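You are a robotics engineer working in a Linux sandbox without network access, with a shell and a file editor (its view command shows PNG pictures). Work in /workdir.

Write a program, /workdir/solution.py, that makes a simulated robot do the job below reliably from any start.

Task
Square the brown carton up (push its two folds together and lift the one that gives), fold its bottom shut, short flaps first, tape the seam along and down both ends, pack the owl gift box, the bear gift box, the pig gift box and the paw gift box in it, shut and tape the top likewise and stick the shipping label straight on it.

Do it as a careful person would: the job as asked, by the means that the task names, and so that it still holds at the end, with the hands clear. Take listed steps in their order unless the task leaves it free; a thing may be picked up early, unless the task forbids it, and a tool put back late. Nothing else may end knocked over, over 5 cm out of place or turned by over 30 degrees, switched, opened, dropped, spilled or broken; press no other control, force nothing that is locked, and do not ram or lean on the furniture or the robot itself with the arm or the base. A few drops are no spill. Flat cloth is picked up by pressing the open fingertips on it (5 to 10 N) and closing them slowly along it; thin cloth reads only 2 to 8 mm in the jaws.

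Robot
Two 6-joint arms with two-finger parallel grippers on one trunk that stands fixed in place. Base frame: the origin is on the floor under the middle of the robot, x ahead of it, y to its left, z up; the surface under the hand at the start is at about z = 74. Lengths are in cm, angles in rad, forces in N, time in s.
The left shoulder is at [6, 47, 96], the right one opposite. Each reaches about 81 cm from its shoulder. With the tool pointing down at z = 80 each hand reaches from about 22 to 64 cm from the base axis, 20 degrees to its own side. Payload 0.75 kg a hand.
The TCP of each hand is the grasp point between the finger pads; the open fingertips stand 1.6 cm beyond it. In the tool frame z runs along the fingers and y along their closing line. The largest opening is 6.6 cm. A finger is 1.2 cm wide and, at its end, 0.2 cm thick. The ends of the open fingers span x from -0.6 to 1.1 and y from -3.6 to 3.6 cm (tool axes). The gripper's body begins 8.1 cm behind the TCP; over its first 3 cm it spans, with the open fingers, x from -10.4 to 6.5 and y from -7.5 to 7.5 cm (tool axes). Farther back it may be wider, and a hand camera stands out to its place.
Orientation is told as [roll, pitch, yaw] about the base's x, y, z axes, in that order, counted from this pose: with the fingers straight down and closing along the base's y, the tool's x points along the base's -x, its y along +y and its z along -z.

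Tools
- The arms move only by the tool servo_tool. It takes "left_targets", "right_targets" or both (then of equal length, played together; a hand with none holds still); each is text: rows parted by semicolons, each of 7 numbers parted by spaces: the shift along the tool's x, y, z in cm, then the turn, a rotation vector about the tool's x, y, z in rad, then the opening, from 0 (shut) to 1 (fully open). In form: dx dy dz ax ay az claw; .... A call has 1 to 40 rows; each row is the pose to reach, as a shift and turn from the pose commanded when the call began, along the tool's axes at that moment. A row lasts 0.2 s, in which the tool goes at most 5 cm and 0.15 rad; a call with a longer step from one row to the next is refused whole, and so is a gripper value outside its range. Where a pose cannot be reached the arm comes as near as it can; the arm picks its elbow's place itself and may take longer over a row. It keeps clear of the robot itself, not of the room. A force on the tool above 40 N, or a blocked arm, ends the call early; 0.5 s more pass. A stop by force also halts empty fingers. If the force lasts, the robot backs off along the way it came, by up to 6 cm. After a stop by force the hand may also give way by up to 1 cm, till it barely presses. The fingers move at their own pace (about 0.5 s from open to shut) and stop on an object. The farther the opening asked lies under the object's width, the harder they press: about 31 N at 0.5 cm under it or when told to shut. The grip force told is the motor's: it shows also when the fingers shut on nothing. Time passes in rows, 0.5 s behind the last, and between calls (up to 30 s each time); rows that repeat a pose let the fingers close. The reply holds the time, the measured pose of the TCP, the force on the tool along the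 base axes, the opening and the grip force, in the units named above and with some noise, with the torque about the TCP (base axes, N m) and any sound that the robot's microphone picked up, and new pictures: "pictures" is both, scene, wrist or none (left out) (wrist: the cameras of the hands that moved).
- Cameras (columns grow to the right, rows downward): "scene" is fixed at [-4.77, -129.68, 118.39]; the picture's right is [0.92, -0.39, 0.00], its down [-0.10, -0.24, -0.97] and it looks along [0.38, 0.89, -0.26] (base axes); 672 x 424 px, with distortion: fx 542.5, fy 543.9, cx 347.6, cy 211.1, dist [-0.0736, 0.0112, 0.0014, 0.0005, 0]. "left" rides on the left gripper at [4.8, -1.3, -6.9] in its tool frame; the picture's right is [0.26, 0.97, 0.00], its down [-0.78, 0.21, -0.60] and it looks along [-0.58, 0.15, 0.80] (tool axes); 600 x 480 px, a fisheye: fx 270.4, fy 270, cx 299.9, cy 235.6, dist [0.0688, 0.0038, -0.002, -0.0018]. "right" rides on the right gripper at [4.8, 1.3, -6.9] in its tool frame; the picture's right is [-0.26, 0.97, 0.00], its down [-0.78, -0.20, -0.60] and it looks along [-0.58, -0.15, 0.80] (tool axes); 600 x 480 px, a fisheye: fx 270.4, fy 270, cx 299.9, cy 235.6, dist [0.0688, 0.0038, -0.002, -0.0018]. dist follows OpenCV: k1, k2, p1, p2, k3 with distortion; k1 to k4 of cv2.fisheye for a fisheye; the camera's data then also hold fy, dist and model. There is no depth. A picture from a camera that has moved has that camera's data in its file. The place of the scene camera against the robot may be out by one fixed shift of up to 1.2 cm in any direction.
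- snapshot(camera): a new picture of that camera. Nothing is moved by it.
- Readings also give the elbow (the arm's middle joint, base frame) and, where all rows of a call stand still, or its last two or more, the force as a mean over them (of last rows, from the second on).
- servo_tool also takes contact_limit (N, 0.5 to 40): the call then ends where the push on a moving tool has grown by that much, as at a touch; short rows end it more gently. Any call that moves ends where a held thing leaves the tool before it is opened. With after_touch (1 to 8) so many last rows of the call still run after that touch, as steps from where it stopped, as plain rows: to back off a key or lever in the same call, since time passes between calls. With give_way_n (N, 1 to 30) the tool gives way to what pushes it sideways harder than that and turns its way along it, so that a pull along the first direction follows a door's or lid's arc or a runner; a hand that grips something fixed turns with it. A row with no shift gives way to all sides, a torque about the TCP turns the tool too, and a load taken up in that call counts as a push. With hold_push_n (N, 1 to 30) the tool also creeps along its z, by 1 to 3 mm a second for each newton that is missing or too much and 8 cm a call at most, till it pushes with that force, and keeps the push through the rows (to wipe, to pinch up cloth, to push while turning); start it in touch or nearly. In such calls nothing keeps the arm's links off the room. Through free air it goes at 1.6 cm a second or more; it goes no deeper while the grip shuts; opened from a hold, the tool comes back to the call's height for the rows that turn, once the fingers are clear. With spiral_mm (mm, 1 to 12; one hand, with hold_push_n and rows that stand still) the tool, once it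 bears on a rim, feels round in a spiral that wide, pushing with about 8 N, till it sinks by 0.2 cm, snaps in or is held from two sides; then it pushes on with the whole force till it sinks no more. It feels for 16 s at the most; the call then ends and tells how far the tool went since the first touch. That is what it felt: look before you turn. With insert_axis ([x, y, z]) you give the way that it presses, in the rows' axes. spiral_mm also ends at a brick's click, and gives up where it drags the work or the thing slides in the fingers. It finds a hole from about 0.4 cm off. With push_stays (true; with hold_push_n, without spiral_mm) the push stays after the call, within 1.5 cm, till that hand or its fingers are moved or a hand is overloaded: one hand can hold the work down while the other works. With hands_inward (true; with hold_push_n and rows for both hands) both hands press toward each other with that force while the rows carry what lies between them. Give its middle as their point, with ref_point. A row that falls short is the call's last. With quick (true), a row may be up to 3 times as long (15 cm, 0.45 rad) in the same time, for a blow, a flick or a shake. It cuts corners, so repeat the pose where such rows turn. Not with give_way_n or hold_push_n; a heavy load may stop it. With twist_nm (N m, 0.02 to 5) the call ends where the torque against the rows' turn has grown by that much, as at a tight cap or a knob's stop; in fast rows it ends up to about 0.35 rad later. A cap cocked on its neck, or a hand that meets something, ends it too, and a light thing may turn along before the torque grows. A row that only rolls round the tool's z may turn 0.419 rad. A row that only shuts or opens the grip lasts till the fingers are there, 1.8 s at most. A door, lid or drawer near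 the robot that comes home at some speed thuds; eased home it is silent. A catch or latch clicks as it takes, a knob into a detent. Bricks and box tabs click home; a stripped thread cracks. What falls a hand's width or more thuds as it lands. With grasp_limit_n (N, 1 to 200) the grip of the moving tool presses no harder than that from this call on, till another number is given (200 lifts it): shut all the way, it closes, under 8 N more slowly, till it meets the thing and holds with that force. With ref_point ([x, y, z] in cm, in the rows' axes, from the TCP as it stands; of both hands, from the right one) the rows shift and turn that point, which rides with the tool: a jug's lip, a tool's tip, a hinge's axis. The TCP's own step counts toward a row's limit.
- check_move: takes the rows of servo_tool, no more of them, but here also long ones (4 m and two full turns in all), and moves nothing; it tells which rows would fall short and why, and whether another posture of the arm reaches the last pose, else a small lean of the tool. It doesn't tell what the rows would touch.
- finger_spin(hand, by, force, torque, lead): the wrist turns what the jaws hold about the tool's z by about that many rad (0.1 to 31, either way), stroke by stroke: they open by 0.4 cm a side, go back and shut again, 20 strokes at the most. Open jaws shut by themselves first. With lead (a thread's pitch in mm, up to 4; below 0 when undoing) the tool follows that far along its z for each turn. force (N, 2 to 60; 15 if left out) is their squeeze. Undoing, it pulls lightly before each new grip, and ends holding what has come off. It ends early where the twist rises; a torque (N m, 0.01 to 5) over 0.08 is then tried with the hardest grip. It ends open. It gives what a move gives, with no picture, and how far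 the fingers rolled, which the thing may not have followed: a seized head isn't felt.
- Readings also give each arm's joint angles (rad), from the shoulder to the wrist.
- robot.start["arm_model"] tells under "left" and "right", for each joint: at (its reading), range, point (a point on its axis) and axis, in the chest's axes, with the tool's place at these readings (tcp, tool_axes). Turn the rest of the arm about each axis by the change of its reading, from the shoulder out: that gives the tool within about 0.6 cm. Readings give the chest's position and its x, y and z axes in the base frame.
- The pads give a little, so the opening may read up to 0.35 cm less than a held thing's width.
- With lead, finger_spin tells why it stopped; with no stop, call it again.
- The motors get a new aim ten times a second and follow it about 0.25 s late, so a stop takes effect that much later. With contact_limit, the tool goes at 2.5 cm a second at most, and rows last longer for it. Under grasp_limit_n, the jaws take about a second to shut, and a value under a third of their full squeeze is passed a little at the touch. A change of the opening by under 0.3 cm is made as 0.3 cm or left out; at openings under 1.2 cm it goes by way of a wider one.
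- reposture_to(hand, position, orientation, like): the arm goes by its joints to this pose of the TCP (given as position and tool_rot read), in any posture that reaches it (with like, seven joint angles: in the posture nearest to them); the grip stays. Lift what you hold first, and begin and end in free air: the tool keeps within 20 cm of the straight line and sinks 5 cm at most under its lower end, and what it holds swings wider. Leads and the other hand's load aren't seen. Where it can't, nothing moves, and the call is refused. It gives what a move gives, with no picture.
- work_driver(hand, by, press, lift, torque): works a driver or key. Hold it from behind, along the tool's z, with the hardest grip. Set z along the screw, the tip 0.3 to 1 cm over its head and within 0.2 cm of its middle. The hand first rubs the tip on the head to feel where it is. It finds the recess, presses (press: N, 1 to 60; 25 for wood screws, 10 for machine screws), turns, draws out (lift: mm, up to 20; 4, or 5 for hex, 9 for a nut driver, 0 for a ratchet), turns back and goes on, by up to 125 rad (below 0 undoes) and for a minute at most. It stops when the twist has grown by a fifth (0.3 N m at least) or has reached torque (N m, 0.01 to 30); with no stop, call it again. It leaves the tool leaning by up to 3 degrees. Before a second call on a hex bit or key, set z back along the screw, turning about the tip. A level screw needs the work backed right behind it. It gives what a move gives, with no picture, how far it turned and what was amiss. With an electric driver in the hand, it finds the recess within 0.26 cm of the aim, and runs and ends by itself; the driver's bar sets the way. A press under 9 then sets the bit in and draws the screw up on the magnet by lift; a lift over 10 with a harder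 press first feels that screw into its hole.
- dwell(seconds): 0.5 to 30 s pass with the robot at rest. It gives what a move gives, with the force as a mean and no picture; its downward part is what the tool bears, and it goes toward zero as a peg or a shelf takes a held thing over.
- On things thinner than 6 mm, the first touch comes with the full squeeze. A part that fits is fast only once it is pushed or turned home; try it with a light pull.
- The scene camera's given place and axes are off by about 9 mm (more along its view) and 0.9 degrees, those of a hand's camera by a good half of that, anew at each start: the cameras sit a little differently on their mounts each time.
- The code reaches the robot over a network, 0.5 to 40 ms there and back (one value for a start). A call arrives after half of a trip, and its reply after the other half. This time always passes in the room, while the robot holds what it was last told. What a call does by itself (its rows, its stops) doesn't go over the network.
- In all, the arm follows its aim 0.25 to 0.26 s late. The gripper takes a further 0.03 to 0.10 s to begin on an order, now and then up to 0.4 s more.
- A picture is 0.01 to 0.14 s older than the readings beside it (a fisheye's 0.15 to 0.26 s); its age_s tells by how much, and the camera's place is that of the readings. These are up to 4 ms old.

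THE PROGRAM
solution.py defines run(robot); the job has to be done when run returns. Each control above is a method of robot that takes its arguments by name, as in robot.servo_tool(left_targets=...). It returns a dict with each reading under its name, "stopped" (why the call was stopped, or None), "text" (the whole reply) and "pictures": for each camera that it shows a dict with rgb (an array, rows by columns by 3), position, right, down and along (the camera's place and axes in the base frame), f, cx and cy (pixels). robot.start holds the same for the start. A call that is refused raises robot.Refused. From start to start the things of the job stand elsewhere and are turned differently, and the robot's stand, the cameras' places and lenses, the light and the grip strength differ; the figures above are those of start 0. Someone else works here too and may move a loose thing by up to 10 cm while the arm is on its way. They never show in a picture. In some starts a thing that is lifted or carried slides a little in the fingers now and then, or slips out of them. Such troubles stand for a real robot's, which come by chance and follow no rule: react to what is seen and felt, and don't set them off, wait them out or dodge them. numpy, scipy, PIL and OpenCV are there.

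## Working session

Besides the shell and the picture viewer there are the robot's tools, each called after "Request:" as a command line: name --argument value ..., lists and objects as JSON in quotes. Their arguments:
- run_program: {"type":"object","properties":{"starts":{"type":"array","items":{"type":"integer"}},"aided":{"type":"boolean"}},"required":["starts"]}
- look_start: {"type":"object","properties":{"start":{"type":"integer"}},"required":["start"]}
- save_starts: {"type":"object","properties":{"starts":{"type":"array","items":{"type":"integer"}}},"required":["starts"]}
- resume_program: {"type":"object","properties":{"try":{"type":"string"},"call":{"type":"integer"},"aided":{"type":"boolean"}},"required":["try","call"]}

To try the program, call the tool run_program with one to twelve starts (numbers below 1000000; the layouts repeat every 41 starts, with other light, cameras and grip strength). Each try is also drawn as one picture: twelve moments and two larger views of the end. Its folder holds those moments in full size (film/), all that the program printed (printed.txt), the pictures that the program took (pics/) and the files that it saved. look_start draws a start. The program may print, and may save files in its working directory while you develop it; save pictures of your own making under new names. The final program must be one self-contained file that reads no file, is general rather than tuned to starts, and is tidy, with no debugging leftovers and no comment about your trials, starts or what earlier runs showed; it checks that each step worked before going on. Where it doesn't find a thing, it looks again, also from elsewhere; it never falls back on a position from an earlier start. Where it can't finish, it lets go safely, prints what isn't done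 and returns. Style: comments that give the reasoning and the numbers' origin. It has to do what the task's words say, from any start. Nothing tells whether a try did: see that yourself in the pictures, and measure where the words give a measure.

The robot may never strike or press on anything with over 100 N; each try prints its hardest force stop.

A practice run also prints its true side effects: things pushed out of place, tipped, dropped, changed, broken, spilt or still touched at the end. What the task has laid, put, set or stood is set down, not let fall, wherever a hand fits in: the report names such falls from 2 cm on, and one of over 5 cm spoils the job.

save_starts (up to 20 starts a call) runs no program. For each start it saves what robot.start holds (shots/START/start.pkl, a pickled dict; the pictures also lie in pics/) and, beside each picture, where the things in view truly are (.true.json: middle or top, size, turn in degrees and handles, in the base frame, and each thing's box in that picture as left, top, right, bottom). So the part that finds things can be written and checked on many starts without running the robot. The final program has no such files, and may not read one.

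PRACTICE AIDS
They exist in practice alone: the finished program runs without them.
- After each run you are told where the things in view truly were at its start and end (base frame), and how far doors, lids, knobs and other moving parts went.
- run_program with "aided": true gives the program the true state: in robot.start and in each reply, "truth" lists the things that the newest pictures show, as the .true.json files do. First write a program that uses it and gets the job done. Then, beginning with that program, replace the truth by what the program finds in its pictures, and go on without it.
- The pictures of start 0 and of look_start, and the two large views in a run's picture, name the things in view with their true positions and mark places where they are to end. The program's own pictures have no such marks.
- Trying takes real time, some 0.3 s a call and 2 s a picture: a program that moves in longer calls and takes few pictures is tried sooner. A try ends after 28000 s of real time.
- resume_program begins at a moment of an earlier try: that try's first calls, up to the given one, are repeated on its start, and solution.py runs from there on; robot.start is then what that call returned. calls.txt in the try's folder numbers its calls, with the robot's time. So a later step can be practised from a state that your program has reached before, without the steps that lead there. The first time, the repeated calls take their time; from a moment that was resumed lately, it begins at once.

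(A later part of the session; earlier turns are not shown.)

```bash
cd /workdir && cat tmp/dry.txt | tail -50 && wc -l p/* && ps aux | grep dry | head -3
```

```text
0l cpu31: 
   147 p/10_geometry.py
   119 p/20_arm.py
   360 p/30_things.py
   250 p/40_rig.py
   136 p/50_view.py
    93 p/55_fit.py
   309 p/60_eyes.py
   563 p/70_plans.py
   560 p/80_job.py
  2537 total
```

```bash
cd /workdir && cat p/80_job.py
```

```text
# ==== The job =====================================================================================

GIFT_SQUEEZE = 10  # holds a gift box, and doesn't dent it
PAT = -6 * Z  # sticks the label, and hardly bends the flap under it
HOLD_DOWN = -18 * Z  # flattens both long flaps, and keeps the carton from sliding under the gun


# What a hand holds, how wide the fingers stand on it, and how it is put down safely.
Held = namedtuple('Held', 'name thing width put_down')


class Job:
    def __init__(self, robot):
        self.scene = Scene()
        self.things, self.rig = self.scene.things, Rig(robot, self.scene)
        self.eyes = Eyes(self.rig)
        self.folding = self.taping = self.packing = self.packer = self.needed = self.gun_home = None
        self.higher = 0.06  # the fingertips come to rest that much too low
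        self.unsure = ()  # flaps that may stand anyhow if the step breaks off
        self.held, self.troubles = {}, (Trouble, robot.Refused)

    @property
    def carton(self):
        return self.things['carton']

    @carton.setter
    def carton(self, carton):
        self.things['carton'] = carton

    def reach(self, name, plans, *claws, alone=True):
        """Takes the hands to the starts of their plans and looks again from there, since a thing
        may be moved while they are on their way. Returns the plans, put right by that look, or
        none if it was."""
        expect(least_room(plans) > -1.5, f'there is no room for the hands at the {name}')
        before, sides = self.things[name].pose, [plan.side for plan in plans]
        self.rig.rest(*(side for side in SIDES if alone and side not in sides))
        for plan, claw in sorted(zip(plans, claws), key=lambda pair: self.rig.rests(pair[0].side)):
            self.rig.travel(plan.side, plan.path[0], claw)
        if not self.eyes.glance(name, *sides, 'scene'):
            self.eyes.find(name, sides[0])
        elif near(before, self.things[name].pose, 1.5, 6):
            return [plan._replace(path=self.things[name].pose @ inv(before) @ plan.path) for plan in plans]
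        return []

    def approach(self, name, planner, *claws, alone=True):
        """Plans and reaches until the thing is found where it was planned for."""
        for _ in range(3):
            plans = planner(self.things[name])
            if plans := self.reach(name, [plans] if isinstance(plans, Plan) else plans, *claws, alone=alone):
                return plans
        raise Trouble(f'the {name} is not where it seemed to be')

    def carry(self, side, name, put_down):
        hand, thing = self.rig.hands[side], self.things.pop(name)
        hand.hold(thing, inv(thing.pose) @ hand.now)
        self.held[side] = Held(name, thing, hand.width, partial(put_down, side))

    def see_load(self, side, *cameras):
        name, thing, width, _ = self.held[side]
        grip = self.eyes.grip_on(side, name, thing, side, *cameras)
        expect(self.rig.hands[side].width > width / 2, f'the {name} has slipped out')
        return grip

    def release(self, side, claw, thing=None):
        hand, held = self.rig.hands[side], self.held.pop(side)
        self.things[held.name] = thing or held.thing.but(pose=hand.now @ inv(hand.load.grip))
        hand.load = Load()
        self.rig.grip(side, claw)

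    def lower(self, side):
        """Sets the load down on the table under the hand."""
        hand = self.rig.hands[side]
        bulk = moved(hand.now, hand.load.bulk)
        self.rig.move({side: [at(z=TABLE - (bulk[:, 2] - 0.6 * bulk[:, 3]).min()) @ hand.now]}, 5)
        self.release(side, 0.6)
        self.rig.back_off(side)

    # ---- Making room

    def lay_out(self):
        """Chooses where each step is done as if the gift boxes weren't there."""
        clear = self.scene.without(*GIFT_SIZES)
        self.taping, plans = choose_taping_spot(clear)
        self.folding, folding = choose_folding_spot(clear, self.taping)
        squaring, opening = choose_squaring_spot(clear, self.carton, self.folding)
        for self.packer in SIDES:  # the left hand is nearer to the boxes, the right one to the carton
            self.packing, packing = choose_packing_spot(clear, self.taping, self.packer)
            if least_room(packing[:len(GIFT_SIZES)]) > 0.3:
                break
        cartons = (self.taping, self.folding, self.packing.but(pose=self.packing.pose @ at(2)), self.packing,
                   Flat(squaring.pose @ at(0, 7)))
        bulk = np.vstack([plan.swept.reshape(-1, 5) for plan in plans + folding + opening + packing]
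                         + [moved(carton.pose, carton.bulk) for carton in cartons])
        self.needed = bulk[bulk[:, 2] - bulk[:, 3] < TABLE + 7]

    def in_the_way(self, name):
        gift = self.things[name]
        later = self.scene.without(carton=self.packing)
        return (gap_between(moved(gift.pose, gift.bulk), self.needed) < 2
                or plan_take_gift(later, name, self.packer).cost > 1.5)

    def make_room(self):
        """A box that the packing hand can't take is first passed to it by the other one."""
        ways = list(itertools.product(SLOTS, SIDES))
        while ways := [way for way in ways if self.in_the_way(way[0])]:
            name, side = min(ways, key=lambda way: (
                plan_take_gift(self.scene, *way).cost + 3 * (way[1] != self.packer)))
            self.take_gift(name, side)
            self.park_gift(side)
            ways = [way for way in ways if way not in ((name, side), (name, OTHER[self.packer]))]

    def take_gift(self, name, side, carton=None):
        rig, hand = self.rig, self.rig.hands[side]
        plan, = self.approach(name, lambda _: plan_take_gift(self.scene, name, side, carton), 1.0)
        before = self.things[name].pose
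        rig.glide({side: plan.path[1:2]})
        expect(self.eyes.glance(name, side) and near(before, self.things[name].pose, 1.5, 10),
               f'the {name} box is not under the hand')
        goal = self.things[name].pose @ inv(before) @ plan.path[2]
        rig.move({side: [goal @ at(z=-4), goal]}, 4, contact_limit=12)
        expect(hand.miss[2] < self.things[name].half[2] - 0.5, f'a finger met the {name} box')
        expect(4.3 < rig.grip(side, 0, GIFT_SQUEEZE) < 5.9, f'the {name} box is not in the fingers')
        self.carry(side, name, self.park_gift)
        rig.move({side: plan_lift(self.scene, hand).path})

    def park_gift(self, side):
        rig, gift = self.rig, self.held[side].thing
        scene = self.scene.without(later=self.packing) if side == self.packer else self.scene
        plan = plan_park_gift(scene, gift, side, rig.hands[side].load.grip, self.needed, self.packer)
        spot = plan.path[-1] @ inv(rig.hands[side].load.grip)
        rig.travel(side, plan.path[0])
        grip = self.see_load(side)
        rig.move({side: at(z=vec(2, -0.2)) @ spot @ grip}, 5)
        self.release(side, 1.0, gift.but(pose=spot))
        rig.glide({side: [spot @ grip @ at(z=-8)]})

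    # ---- Squaring up

    def drag(self, chooser):
        """The carton doesn't follow exactly, so its goal is chosen anew after each stroke."""
        rig, claw = self.rig, float(isinstance(self.carton, Carton))
        for _ in range(6):
            strokes = plan_drag(self.scene, self.carton, chooser()[0])
            if not strokes:
                return
            for _, path, *_ in self.reach('carton', strokes[:1], claw):
                sunk = rig.press(RIGHT, path[1], -10 * Z) @ inv(path[1])
                way = place(path[-2]) - place(path[1])
                pull = 4 * way / max(norm(way), 4) - 10 * Z  # the table's friction is about 4 N
                rig.move({RIGHT: [*(Push(sunk @ pose, pull) for pose in path[1:-1]),
                                  Push(sunk @ path[-2], -10 * Z), *path[-2:]]}, 5)
                self.carton = self.carton.but(pose=path[-1] @ inv(path[0]) @ self.carton.pose)
                self.eyes.find('carton', RIGHT, 30, 80)

    def touch_table(self, side, pose):
        """How much higher than thought the fingertips meet the table, starting from this pose."""
        self.rig.glide({side: [at(z=1.5) @ pose]}, 5)
        expect(self.rig.move({side: [at(z=-2.5) @ pose]}, 2, contact_limit=5), 'the table is not felt')
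        return self.rig.hands[side].now[2, 3] - pose[2, 3]

    def raise_walls(self):
        """The left fingertips stand on the table as a stop. The right ones push the other fold
        toward them and lift it, then lead it round, pressing toward its crease to stay on it.

        The push opens the carton only if it meets the fold within about 0.15 cm of its middle. The
        way in which a try fails tells whether the next must be higher or lower. A fold that has
        risen already can't be met so exactly, and is caught between half open fingers.
        """
        rig, fork = self.rig, isinstance(self.carton, Carton)
        left, right = self.approach('carton', lambda carton: plan_square(self.scene, *flattened(carton)), 0, 0.45 * fork)
        flat, risen = flattened(self.carton)
        turn = flat.pose[:3, :3]
        stop = at(z=self.touch_table(LEFT, left.path[1])) @ left.path[2]
        raised_by = at(*turn @ (0, 2, 0.5)) if fork else at(z=self.touch_table(RIGHT, right.path[1]) + self.higher)
        beside, fold = raised_by @ right.path[2:4]
        for _ in range(2):  # each time trims the hand to the height
            rig.glide({RIGHT: [at(z=1) @ beside, beside, blend(beside, fold, 0.4)]}, 4)
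        rig.move({LEFT: [stop, Push(stop, -8 * Z)], RIGHT: [fold]}, 3)

        def spoke(angle):
            return turn @ (0, cos(angle), -sin(angle))

        def pushes(angle, less=0):
            squeeze = np.interp(angle, (10, 30, 80, 110, OVERBEND), (hardest_squeeze(flat), 9, 7, 7, 3)) - less
            diagonal = WIDTH * spoke(angle) + LENGTH * spoke(0)
            force = squeeze * diagonal / norm(diagonal) + np.interp(angle, (10, 80), (0, 8)) * spoke(angle)
            return (Push(stop, -0.5 * squeeze * spoke(0) - 8 * Z),
                    Push(at(*2 * WIDTH * (spoke(risen) - spoke(angle))) @ fold, force))

        def squeeze_along(angles, less=0, stay=0):
            """Tells how far apart the folds are then."""
            angles = np.maximum(angles, risen)
            rig.move(dict(zip(SIDES, zip(*(pushes(angle, less) for angle in angles)))), 3, stay)
            if rig.right.miss @ spoke(angles[-1]) > 1.8:
                self.higher -= 0.15
                raise Trouble('the fingertips slipped over the fold')
            return apart(rig.left.now, rig.right.now)[0]

        # At 30 degrees the folds are 1.3 cm nearer to each other, unless the carton only tilts.
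        shut = squeeze_along((risen, 5), stay=8) - 0.6
        if squeeze_along((14, 22, 30)) > shut and not fork:
            self.higher += 0.15
            squeeze_along((22, 14, 7, risen), 3)
            raise Trouble('the carton does not open')
        squeeze_along(range(40, 81, 10))
        self.carton = raised(Flat(flat.pose @ at(0, 1)), 90)
        rig.move({LEFT: [stop, *left.path[3:]]})
        rig.move({RIGHT: [pushes(angle)[1] for angle in np.linspace(90, OVERBEND, 5)]}, 4)
        rig.wait(15)
        rig.move({RIGHT: [Push(pose, force * share) for share, (_, (pose, force)) in
                          zip((0.6, 0.4, 0.3, 0.2, 0), map(pushes, (125, 115, 105, 95, 85)))]}, 3)
        rig.glide({RIGHT: [at(*turn @ (0, -4, 4)) @ rig.right.aim]})

    def see_walls(self):
        """How far the short walls have risen."""
        flat, _ = flattened(self.carton)
        shapes = [flat, *(raised(flat, angle) for angle in (20, 40, 60, 80))]
        flat, risen = flattened(self.eyes.find('carton', RIGHT, 30, 60, shapes))
        if risen < 10:
            self.carton = flat
        return risen

    def square_up(self):
        for enough in (83, 83, 78, 78):  # folding the flaps draws the last few degrees straight
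            if self.see_walls() > enough:
                return
            if isinstance(self.carton, Flat):
                self.drag(lambda: choose_squaring_spot(self.scene, self.carton, self.folding))
            self.raise_walls()
        raise Trouble('the carton does not stay square')

    def stand_up(self):
        rig, goal = self.rig, self.carton.put_at(self.packing if self.carton.floored else self.folding)
        if self.carton.upright:
            return
        plan, = self.approach('carton', lambda tube: plan_stand(self.scene, tube, goal), 0.9)
        rig.move({RIGHT: plan.path[1:2]}, 5)
        self.pinch(RIGHT)
        rig.move({RIGHT: plan.path[2:-1]})
        self.release(RIGHT, 0.6, goal)
        rig.glide({RIGHT: plan.path[-1:]})

    def pinch(self, side):
        if not 0.1 < self.rig.grip(side, 0) < 0.7:
            self.rig.grip(side, 0.6)
            raise Trouble('the flap is not in the fingers')
        self.carry(side, 'carton', self.lower)

    # ---- Folding

    def slide(self, side, goal, leaving=None):
        """`leaving` is the way out for the other hand, if that is still at the carton."""
        rig, beside = self.rig, self.rig.hands[OTHER[side]].bulk() if leaving else NOTHING
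        plan, = self.approach('carton', lambda carton: plan_slide(self.scene, carton, goal, side, beside),
                              0.6, alone=not leaving)
        rig.move({side: plan.path[1:2]}, 6)
        self.pinch(side)
        if leaving:
            rig.glide(leaving)
        rig.move({side: plan.path[2:-1]}, 6)
        self.release(side, 0.6)
        rig.glide({side: plan.path[-1:]})

    def lead_to(self, goal, within=1.5):
        for _ in range(4):
            carton = self.eyes.find('carton', LEFT)
            goal = carton.put_at(goal)
            if near(carton.pose, goal.pose, within, 3.3 * within):
                return
            self.slide(RIGHT, goal)
        raise Trouble('the carton does not get to its place')

    def bend(self, pair, angle, seconds, rest):
        """Holds a pair of flaps at an angle until their creases have set, to come to `rest`."""
        plans = self.approach('carton', lambda carton: plan_bend(self.scene, carton, pair, angle), 0, 0)
        ways = {}
        for plan in plans:
            steps = np.diff(place(plan.path), axis=0)
            pushes = np.clip(1.35 * np.arange(-1, len(steps) - 1), 0, 4) / np.maximum(norm(steps), 0.1)
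            ways[plan.side] = list(map(Push, plan.path[1:], steps * pushes[:, None]))
        self.unsure = pair
        self.rig.move(ways, 5)
        expect(all(norm(hand.miss) < 2 for hand in self.rig.hands.values()), 'a flap is jammed')
        self.rig.wait(seconds)
        self.rig.glide({plan.side: plan.path[::-1] for plan in plans})
        before, self.carton = self.carton, self.carton.with_flaps(pair, rest)
        missed = [before, *(before.with_flaps([flap], rest) for flap in pair)] if angle > 0 else []
        self.eyes.find('carton', LEFT, or_else=missed)
        self.unsure = ()
        return self.carton.flaps[list(pair)].mean()

    def splay(self, pair, rest):
        if self.carton.flaps[list(pair)].max() > rest / 2:
            self.bend(pair, SPLAY[rest], 10, rest)

    def fold_short(self):
        """The long flaps jam on short ones that stand more than about 6 degrees open."""
        self.lead_to(self.folding)
        self.splay(LONG, EASED)
        for more in (0, 6, 12):
            if self.bend(SHORT, SHORT_FOLD + more, 25, 90) > 85:
                return
        raise Trouble('the short flaps spring open')

    def fold_long(self):
        self.lead_to(self.taping)
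        expect(self.bend(LONG, LONG_FOLD, 20, 53) > 42, 'the long flaps spring open')

    # ---- Taping

    def right_gun(self):
        """A gun that has slipped out may lie anyhow."""
        rig = self.rig
        for _ in range(5):
            gun = self.eyes.find('gun', RIGHT, 28, 80, self.things['gun'].fallen())
            if gun.upright and plan_take_gun(self.scene, gun).room > 0:
                return
            plan, = self.approach('gun', lambda gun: plan_right_gun(self.scene, gun, self.gun_home), 0.9)
            rig.move({RIGHT: plan.path[1:2]}, 6)
            if rig.grip(RIGHT, 0) > 1.4:
                rig.move({RIGHT: plan.path[2:-1]}, 6)
            rig.grip(RIGHT, 1.0)
            self.things['gun'] = Gun(rig.right.now @ inv(plan.path[1]) @ gun.pose).fallen()[0]
            rig.back_off(RIGHT)

    def take_gun(self):
        rig = self.rig
        if self.gun_home:
            self.right_gun()
        expect(self.eyes.find('gun', RIGHT, 24, 80).upright, 'the gun does not lie on its proper side')
        plan, = self.approach('gun', partial(plan_take_gun, self.scene), 0.8)
        rig.move({RIGHT: plan.path[1:]}, 6)
        expect(1.4 < rig.grip(RIGHT, 0) < 2.6, 'the handle is not in the fingers')
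        self.gun_home = self.gun_home or self.things['gun']
        self.carry(RIGHT, 'gun', partial(self.put_gun_back, inv(self.things['gun'].pose) @ rig.right.now))
        rig.move({RIGHT: [at(z=16) @ rig.right.aim]})
        rig.wait(2)

    def put_gun_back(self, first_grip, side):
        """Nose first; then the handle is lowered, and swivels back in the fingers."""
        def way(grip):
            share, nose = np.linspace(1, 0, 7), at(24.3, 0, -Gun.HEIGHT)
            swivel = max(to_steps(first_grip @ inv(grip))[4], 0)
            return self.gun_home.pose @ nose @ ry(share * swivel) @ inv(nose) @ blend(first_grip, grip, share)

        rig, hand = self.rig, self.rig.hands[side]
        rig.travel(side, at(z=8) @ way(hand.load.grip)[0])
        rig.move({side: way(self.see_load(side, 'scene'))}, 6)
        self.release(side, 0.8, self.gun_home)
        self.gun_home = None
        rig.glide({side: [at(z=13) @ hand.aim]})

    def return_gun(self):
        if self.gun_home and RIGHT not in self.held:
            self.take_gun()
        if self.gun_home:
            self.held[RIGHT].put_down()

    def tape(self):
        rig = self.rig
        self.take_gun()
        holds = plan_hold(self.scene, self.carton)
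        rig.travel(LEFT, holds[0].path[0], 1.0)
        expect(self.eyes.glance('carton', LEFT, 'scene'), 'the carton is not seen')
        holds = plan_hold(self.scene, self.carton)
        rig.move({LEFT: holds[0].path[:1]})
        rig.press(LEFT, holds[0].path[1], HOLD_DOWN, 1.2)
        self.carton, self.unsure = self.carton.with_flaps(range(4), 90), LONG
        self.eyes.glance('carton', LEFT, 'scene')
        frame = self.carton.pose
        rig.travel(RIGHT, frame @ gun_at(*TAPE_START[0, :3]) @ self.see_load(RIGHT, 'scene'))
        grip = self.see_load(RIGHT, 'scene')

        def roll(keys, speed=3):
            """The left hand pushes back, so that the carton doesn't slide."""
            along = np.outer(keys[:, 3], frame[:3, 0])
            rig.move({LEFT: [Push(rig.left.aim, HOLD_DOWN - 0.6 * force) for force in along],
                      RIGHT: list(map(Push, frame @ gun_at(*keys.T[:3]) @ grip, along + keys[:, 4:] * Z))}, speed)

        roll(TAPE_START, 4)
        roll(TAPE_UP)
        rig.move({LEFT: [rig.left.aim, at(z=5) @ rig.left.aim]})
        rig.left.claw = 0
        rig.move({LEFT: holds[1].path[:1]})
        rig.press(LEFT, holds[1].path[1], HOLD_DOWN)
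        roll(TAPE_ON)
        rig.heard = ''
        for key in TAPE_CUT:
            if 'snap' not in rig.heard:
                roll(key[None], 4)
        roll(TAPE_OFF, 8)
        rig.glide({LEFT: [rig.left.aim, holds[1].path[0]]})
        rig.rest(LEFT)
        self.attempt('put the gun back', self.return_gun)
        expect(self.eyes.sees_tape(RIGHT, -1) and self.eyes.sees_tape(LEFT, 1), 'the tape has not stuck all along')
        self.unsure = ()

    # ---- Turning over and packing

    def turn_over(self):
        """A long flap that the carton stands on locks the short ones if it leans in by only 2
        degrees. The left hand then sways the carton on them until both are out of the way."""
        rig = self.rig
        if self.carton.floored:  # it slipped out on the way
            return self.stand_up()
        left, right = self.approach('carton', lambda carton: [
            plan_steady(self.scene, carton), plan_turn_over(self.scene, carton, self.packing)], 0, 0.45)
        along, across = self.carton.pose[:3, :2].T
        pinned = rig.press(LEFT, left.path[1], -12 * Z)
        rig.glide({RIGHT: right.path[1:2]})
        rig.move({RIGHT: [blend(*right.path[1:3], 0.45), Push(right.path[2], 5 * along)]}, 2.5)
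        for sway in (0.8, 1.6):
            if rig.right.miss @ along < -1:
                rig.move({LEFT: [Push(at(*y * across) @ pinned, -12 * Z) for y in (-sway, sway, 0)]}, 0.7)
        self.pinch(RIGHT)
        rig.move({RIGHT: right.path[2:3], LEFT: [pinned, left.path[0]]})
        rig.rest(LEFT)
        rig.move({RIGHT: right.path[3:-2]})
        self.release(RIGHT, 0.45, self.packing.with_flaps(SHORT + LONG, 0))
        # The inner finger is wedged between two flaps by now, and would take the carton along.
        self.slide(LEFT, self.packing, leaving={RIGHT: right.path[-2:]})

    def open_top(self):
        self.lead_to(self.packing)
        for pair in (LONG, SHORT):
            self.splay(pair, SPLAYED[pair[0]])

    def pack(self, name):
        rig, side, hand = self.rig, self.packer, self.rig.hands[self.packer]
        self.lead_to(self.packing, 3)
        self.take_gift(name, side, self.carton)
        for _ in range(2):
            rig.travel(side, plan_pack(self.scene, self.carton, name, side, hand.load.grip).path[0])
            self.see_load(side)
            # The box hides much of the carton, so this look only tells whether that was moved.
            before = self.carton
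            if self.eyes.glance('carton', side, 'scene') and near(before.pose, self.carton.pose, 1.2, 5):
                self.carton = before
        plan = plan_pack(self.scene, self.carton, name, side, hand.load.grip)
        expect(plan.room > -0.5, f'the hand does not get into the carton with the {name} box')
        rig.move({side: [*plan.path[:-1], at(z=-0.2) @ plan.path[-1]]}, 5)
        goal = self.carton.pose @ at(*slot(name)) @ rz(plan.choice.turn)
        self.release(side, min((hand.width + 1) / JAW, 1), self.held[side].thing.but(pose=goal))
        rig.glide({side: plan.path[-2::-1]}, 6)
        if not self.eyes.glance(name, side):
            self.eyes.find(name, side, 24, 85)
        expect(near(self.things[name].pose, goal, 1.5, 20), f'the {name} box is not in its place')
        del self.things[name]

    # ---- The label

    def take_label(self):
        """It is too thin to be felt in the fingers, so a look at the feeder has to tell."""
        rig = self.rig
        self.eyes.find('feeder', LEFT, 20)
        self.drag(lambda: choose_labelling_spot(self.scene, self.carton))
        plan, = self.approach('feeder', partial(plan_take_label, self.scene), 0.5)
        rig.glide({LEFT: plan.path[1:2]}, 6)
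        rig.move({LEFT: plan.path[2:3]}, 3)
        rig.grip(LEFT, 0)
        rig.move({LEFT: plan.path[3:]}, 4)
        expect(not self.eyes.sees_paint('feeder', LEFT), 'the label has stayed on the feeder')
        rig.left.hold(Label, label_grip(plan.choice))

    def lay_label(self):
        """The right fingertips pin the label down, since its glue clings to the left ones."""
        rig, eyes = self.rig, self.eyes
        plan = plan_lay_label(self.scene, self.carton, rig.left.load.grip)
        rig.travel(LEFT, plan.path[0])
        eyes.aim(RIGHT, Label(rig.left.now @ inv(rig.left.load.grip)).middle, 24, 70)
        grip = eyes.grip_on(LEFT, 'label', Label(None), RIGHT)
        eyes.glance('carton', RIGHT, 'scene')
        plan = plan_lay_label(self.scene, self.carton, grip)
        label = Label(label_spot(self.carton, plan.choice))
        rig.travel(LEFT, plan.path[0])
        rig.move({LEFT: plan.path[1:2]}, 3)
        pin = plan_pat(self.scene, label, [(0, 0)], plan.swept[1])
        rig.travel(RIGHT, pin.path[0], 0)
        rig.press(RIGHT, pin.path[1], PAT)
        self.things['label'], rig.left.load = label, Load()
        rig.grip(LEFT, 0.2)
        rig.glide({LEFT: plan.path[2:]}, 4)
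        rig.glide({RIGHT: [rig.right.aim, pin.path[0]]})

    def pat_label(self):
        rig, spots = self.rig, lattice((-4.2, 0, 4.2), (-2.4, 2.4))
        plan, = self.approach('label', lambda label: plan_pat(self.scene, label, spots), 0)
        sunk = rig.press(RIGHT, plan.path[1], PAT) @ inv(plan.path[1])
        pats = [key for spot in sunk @ plan.path[1:]
                for key in (at(z=1.5) @ spot, spot, Push(spot, PAT), spot, at(z=1.5) @ spot)]
        rig.glide({RIGHT: [*pats[3:], at(z=6) @ pats[-1]]}, 5)
        self.eyes.find('label', RIGHT, 24, 80)
        self.eyes.glance('carton', RIGHT, 'scene')
        lies = inv(self.carton.pose) @ self.things['label'].pose
        corners = np.abs(apply(lies, Label.outline[:, 0]))[:, :2]
        expect(abs(wrap(yaw(lies), 180)) < 8 and (corners < (LENGTH + BOARD, WIDTH + BOARD)).all(),
               'the label does not lie straight on the top')

    # ---- All of it

    def steps(self):
        def closing(end):
            return [(f'fold the short {end} flaps', self.fold_short),
                    (f'fold the long {end} flaps', self.fold_long), (f'tape the {end}', self.tape)]

        return [('find the things', self.eyes.survey), ('lay the work out', self.lay_out),
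                ('make room', self.make_room), ('square the carton up', self.square_up),
                ('stand it up', self.stand_up), *closing('bottom'), ('turn it over', self.turn_over),
                ('open its top', self.open_top),
                *((f'pack the {name} gift box', partial(self.pack, name)) for name in SLOTS),
                *closing('top'), ('take the label', self.take_label),
                ('lay the label on', self.lay_label), ('press the label down', self.pat_label)]

    def let_go(self):
        """Takes the hands out of a step that went wrong, puts down what they hold, and looks at
        what the step may have left in disorder."""
        rig, fallen = self.rig, {}
        rig.wait(1.5)
        for side in (RIGHT, LEFT):
            held, hand = self.held.get(side), rig.hands[side]
            if held and hand.width < held.width / 2:
                shapes = held.thing.but(pose=hand.now @ inv(hand.load.grip)).fallen()
                fallen[held.name] = side, 34, 75, shapes[1:]
                self.release(side, 1.0, shapes[0])
            if side not in self.held or held.name != 'carton':
                with suppress(*self.troubles):
                    rig.back_off(side)
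        for held in list(self.held.values()):
            held.put_down()
        for name, search in fallen.items():
            self.eyes.find(name, *search)
        if self.unsure:
            self.eyes.find('carton', LEFT, or_else=[self.carton.with_flaps(self.unsure, angles)
                                                    for angles in lattice(*[(-40, -10, 20, 55, 90)] * 2)])
        self.unsure = ()

    def attempt(self, title, step):
        for _ in range(4):
            try:
                step()
                return True
            except self.troubles as trouble:
                print(f'Could not {title}: {trouble}')
            with suppress(*self.troubles):
                self.let_go()
            if self.held:
                break
        return False


def run(robot):
    job = Job(robot)
    steps = job.steps()
    while steps and job.attempt(*steps[0]):
        del steps[0]
    if not job.held:
        job.attempt('take the hands away', partial(job.rig.rest, *SIDES))
    print('Not done: ' + '; '.join(title for title, _ in steps) if steps else 'Done.')
```

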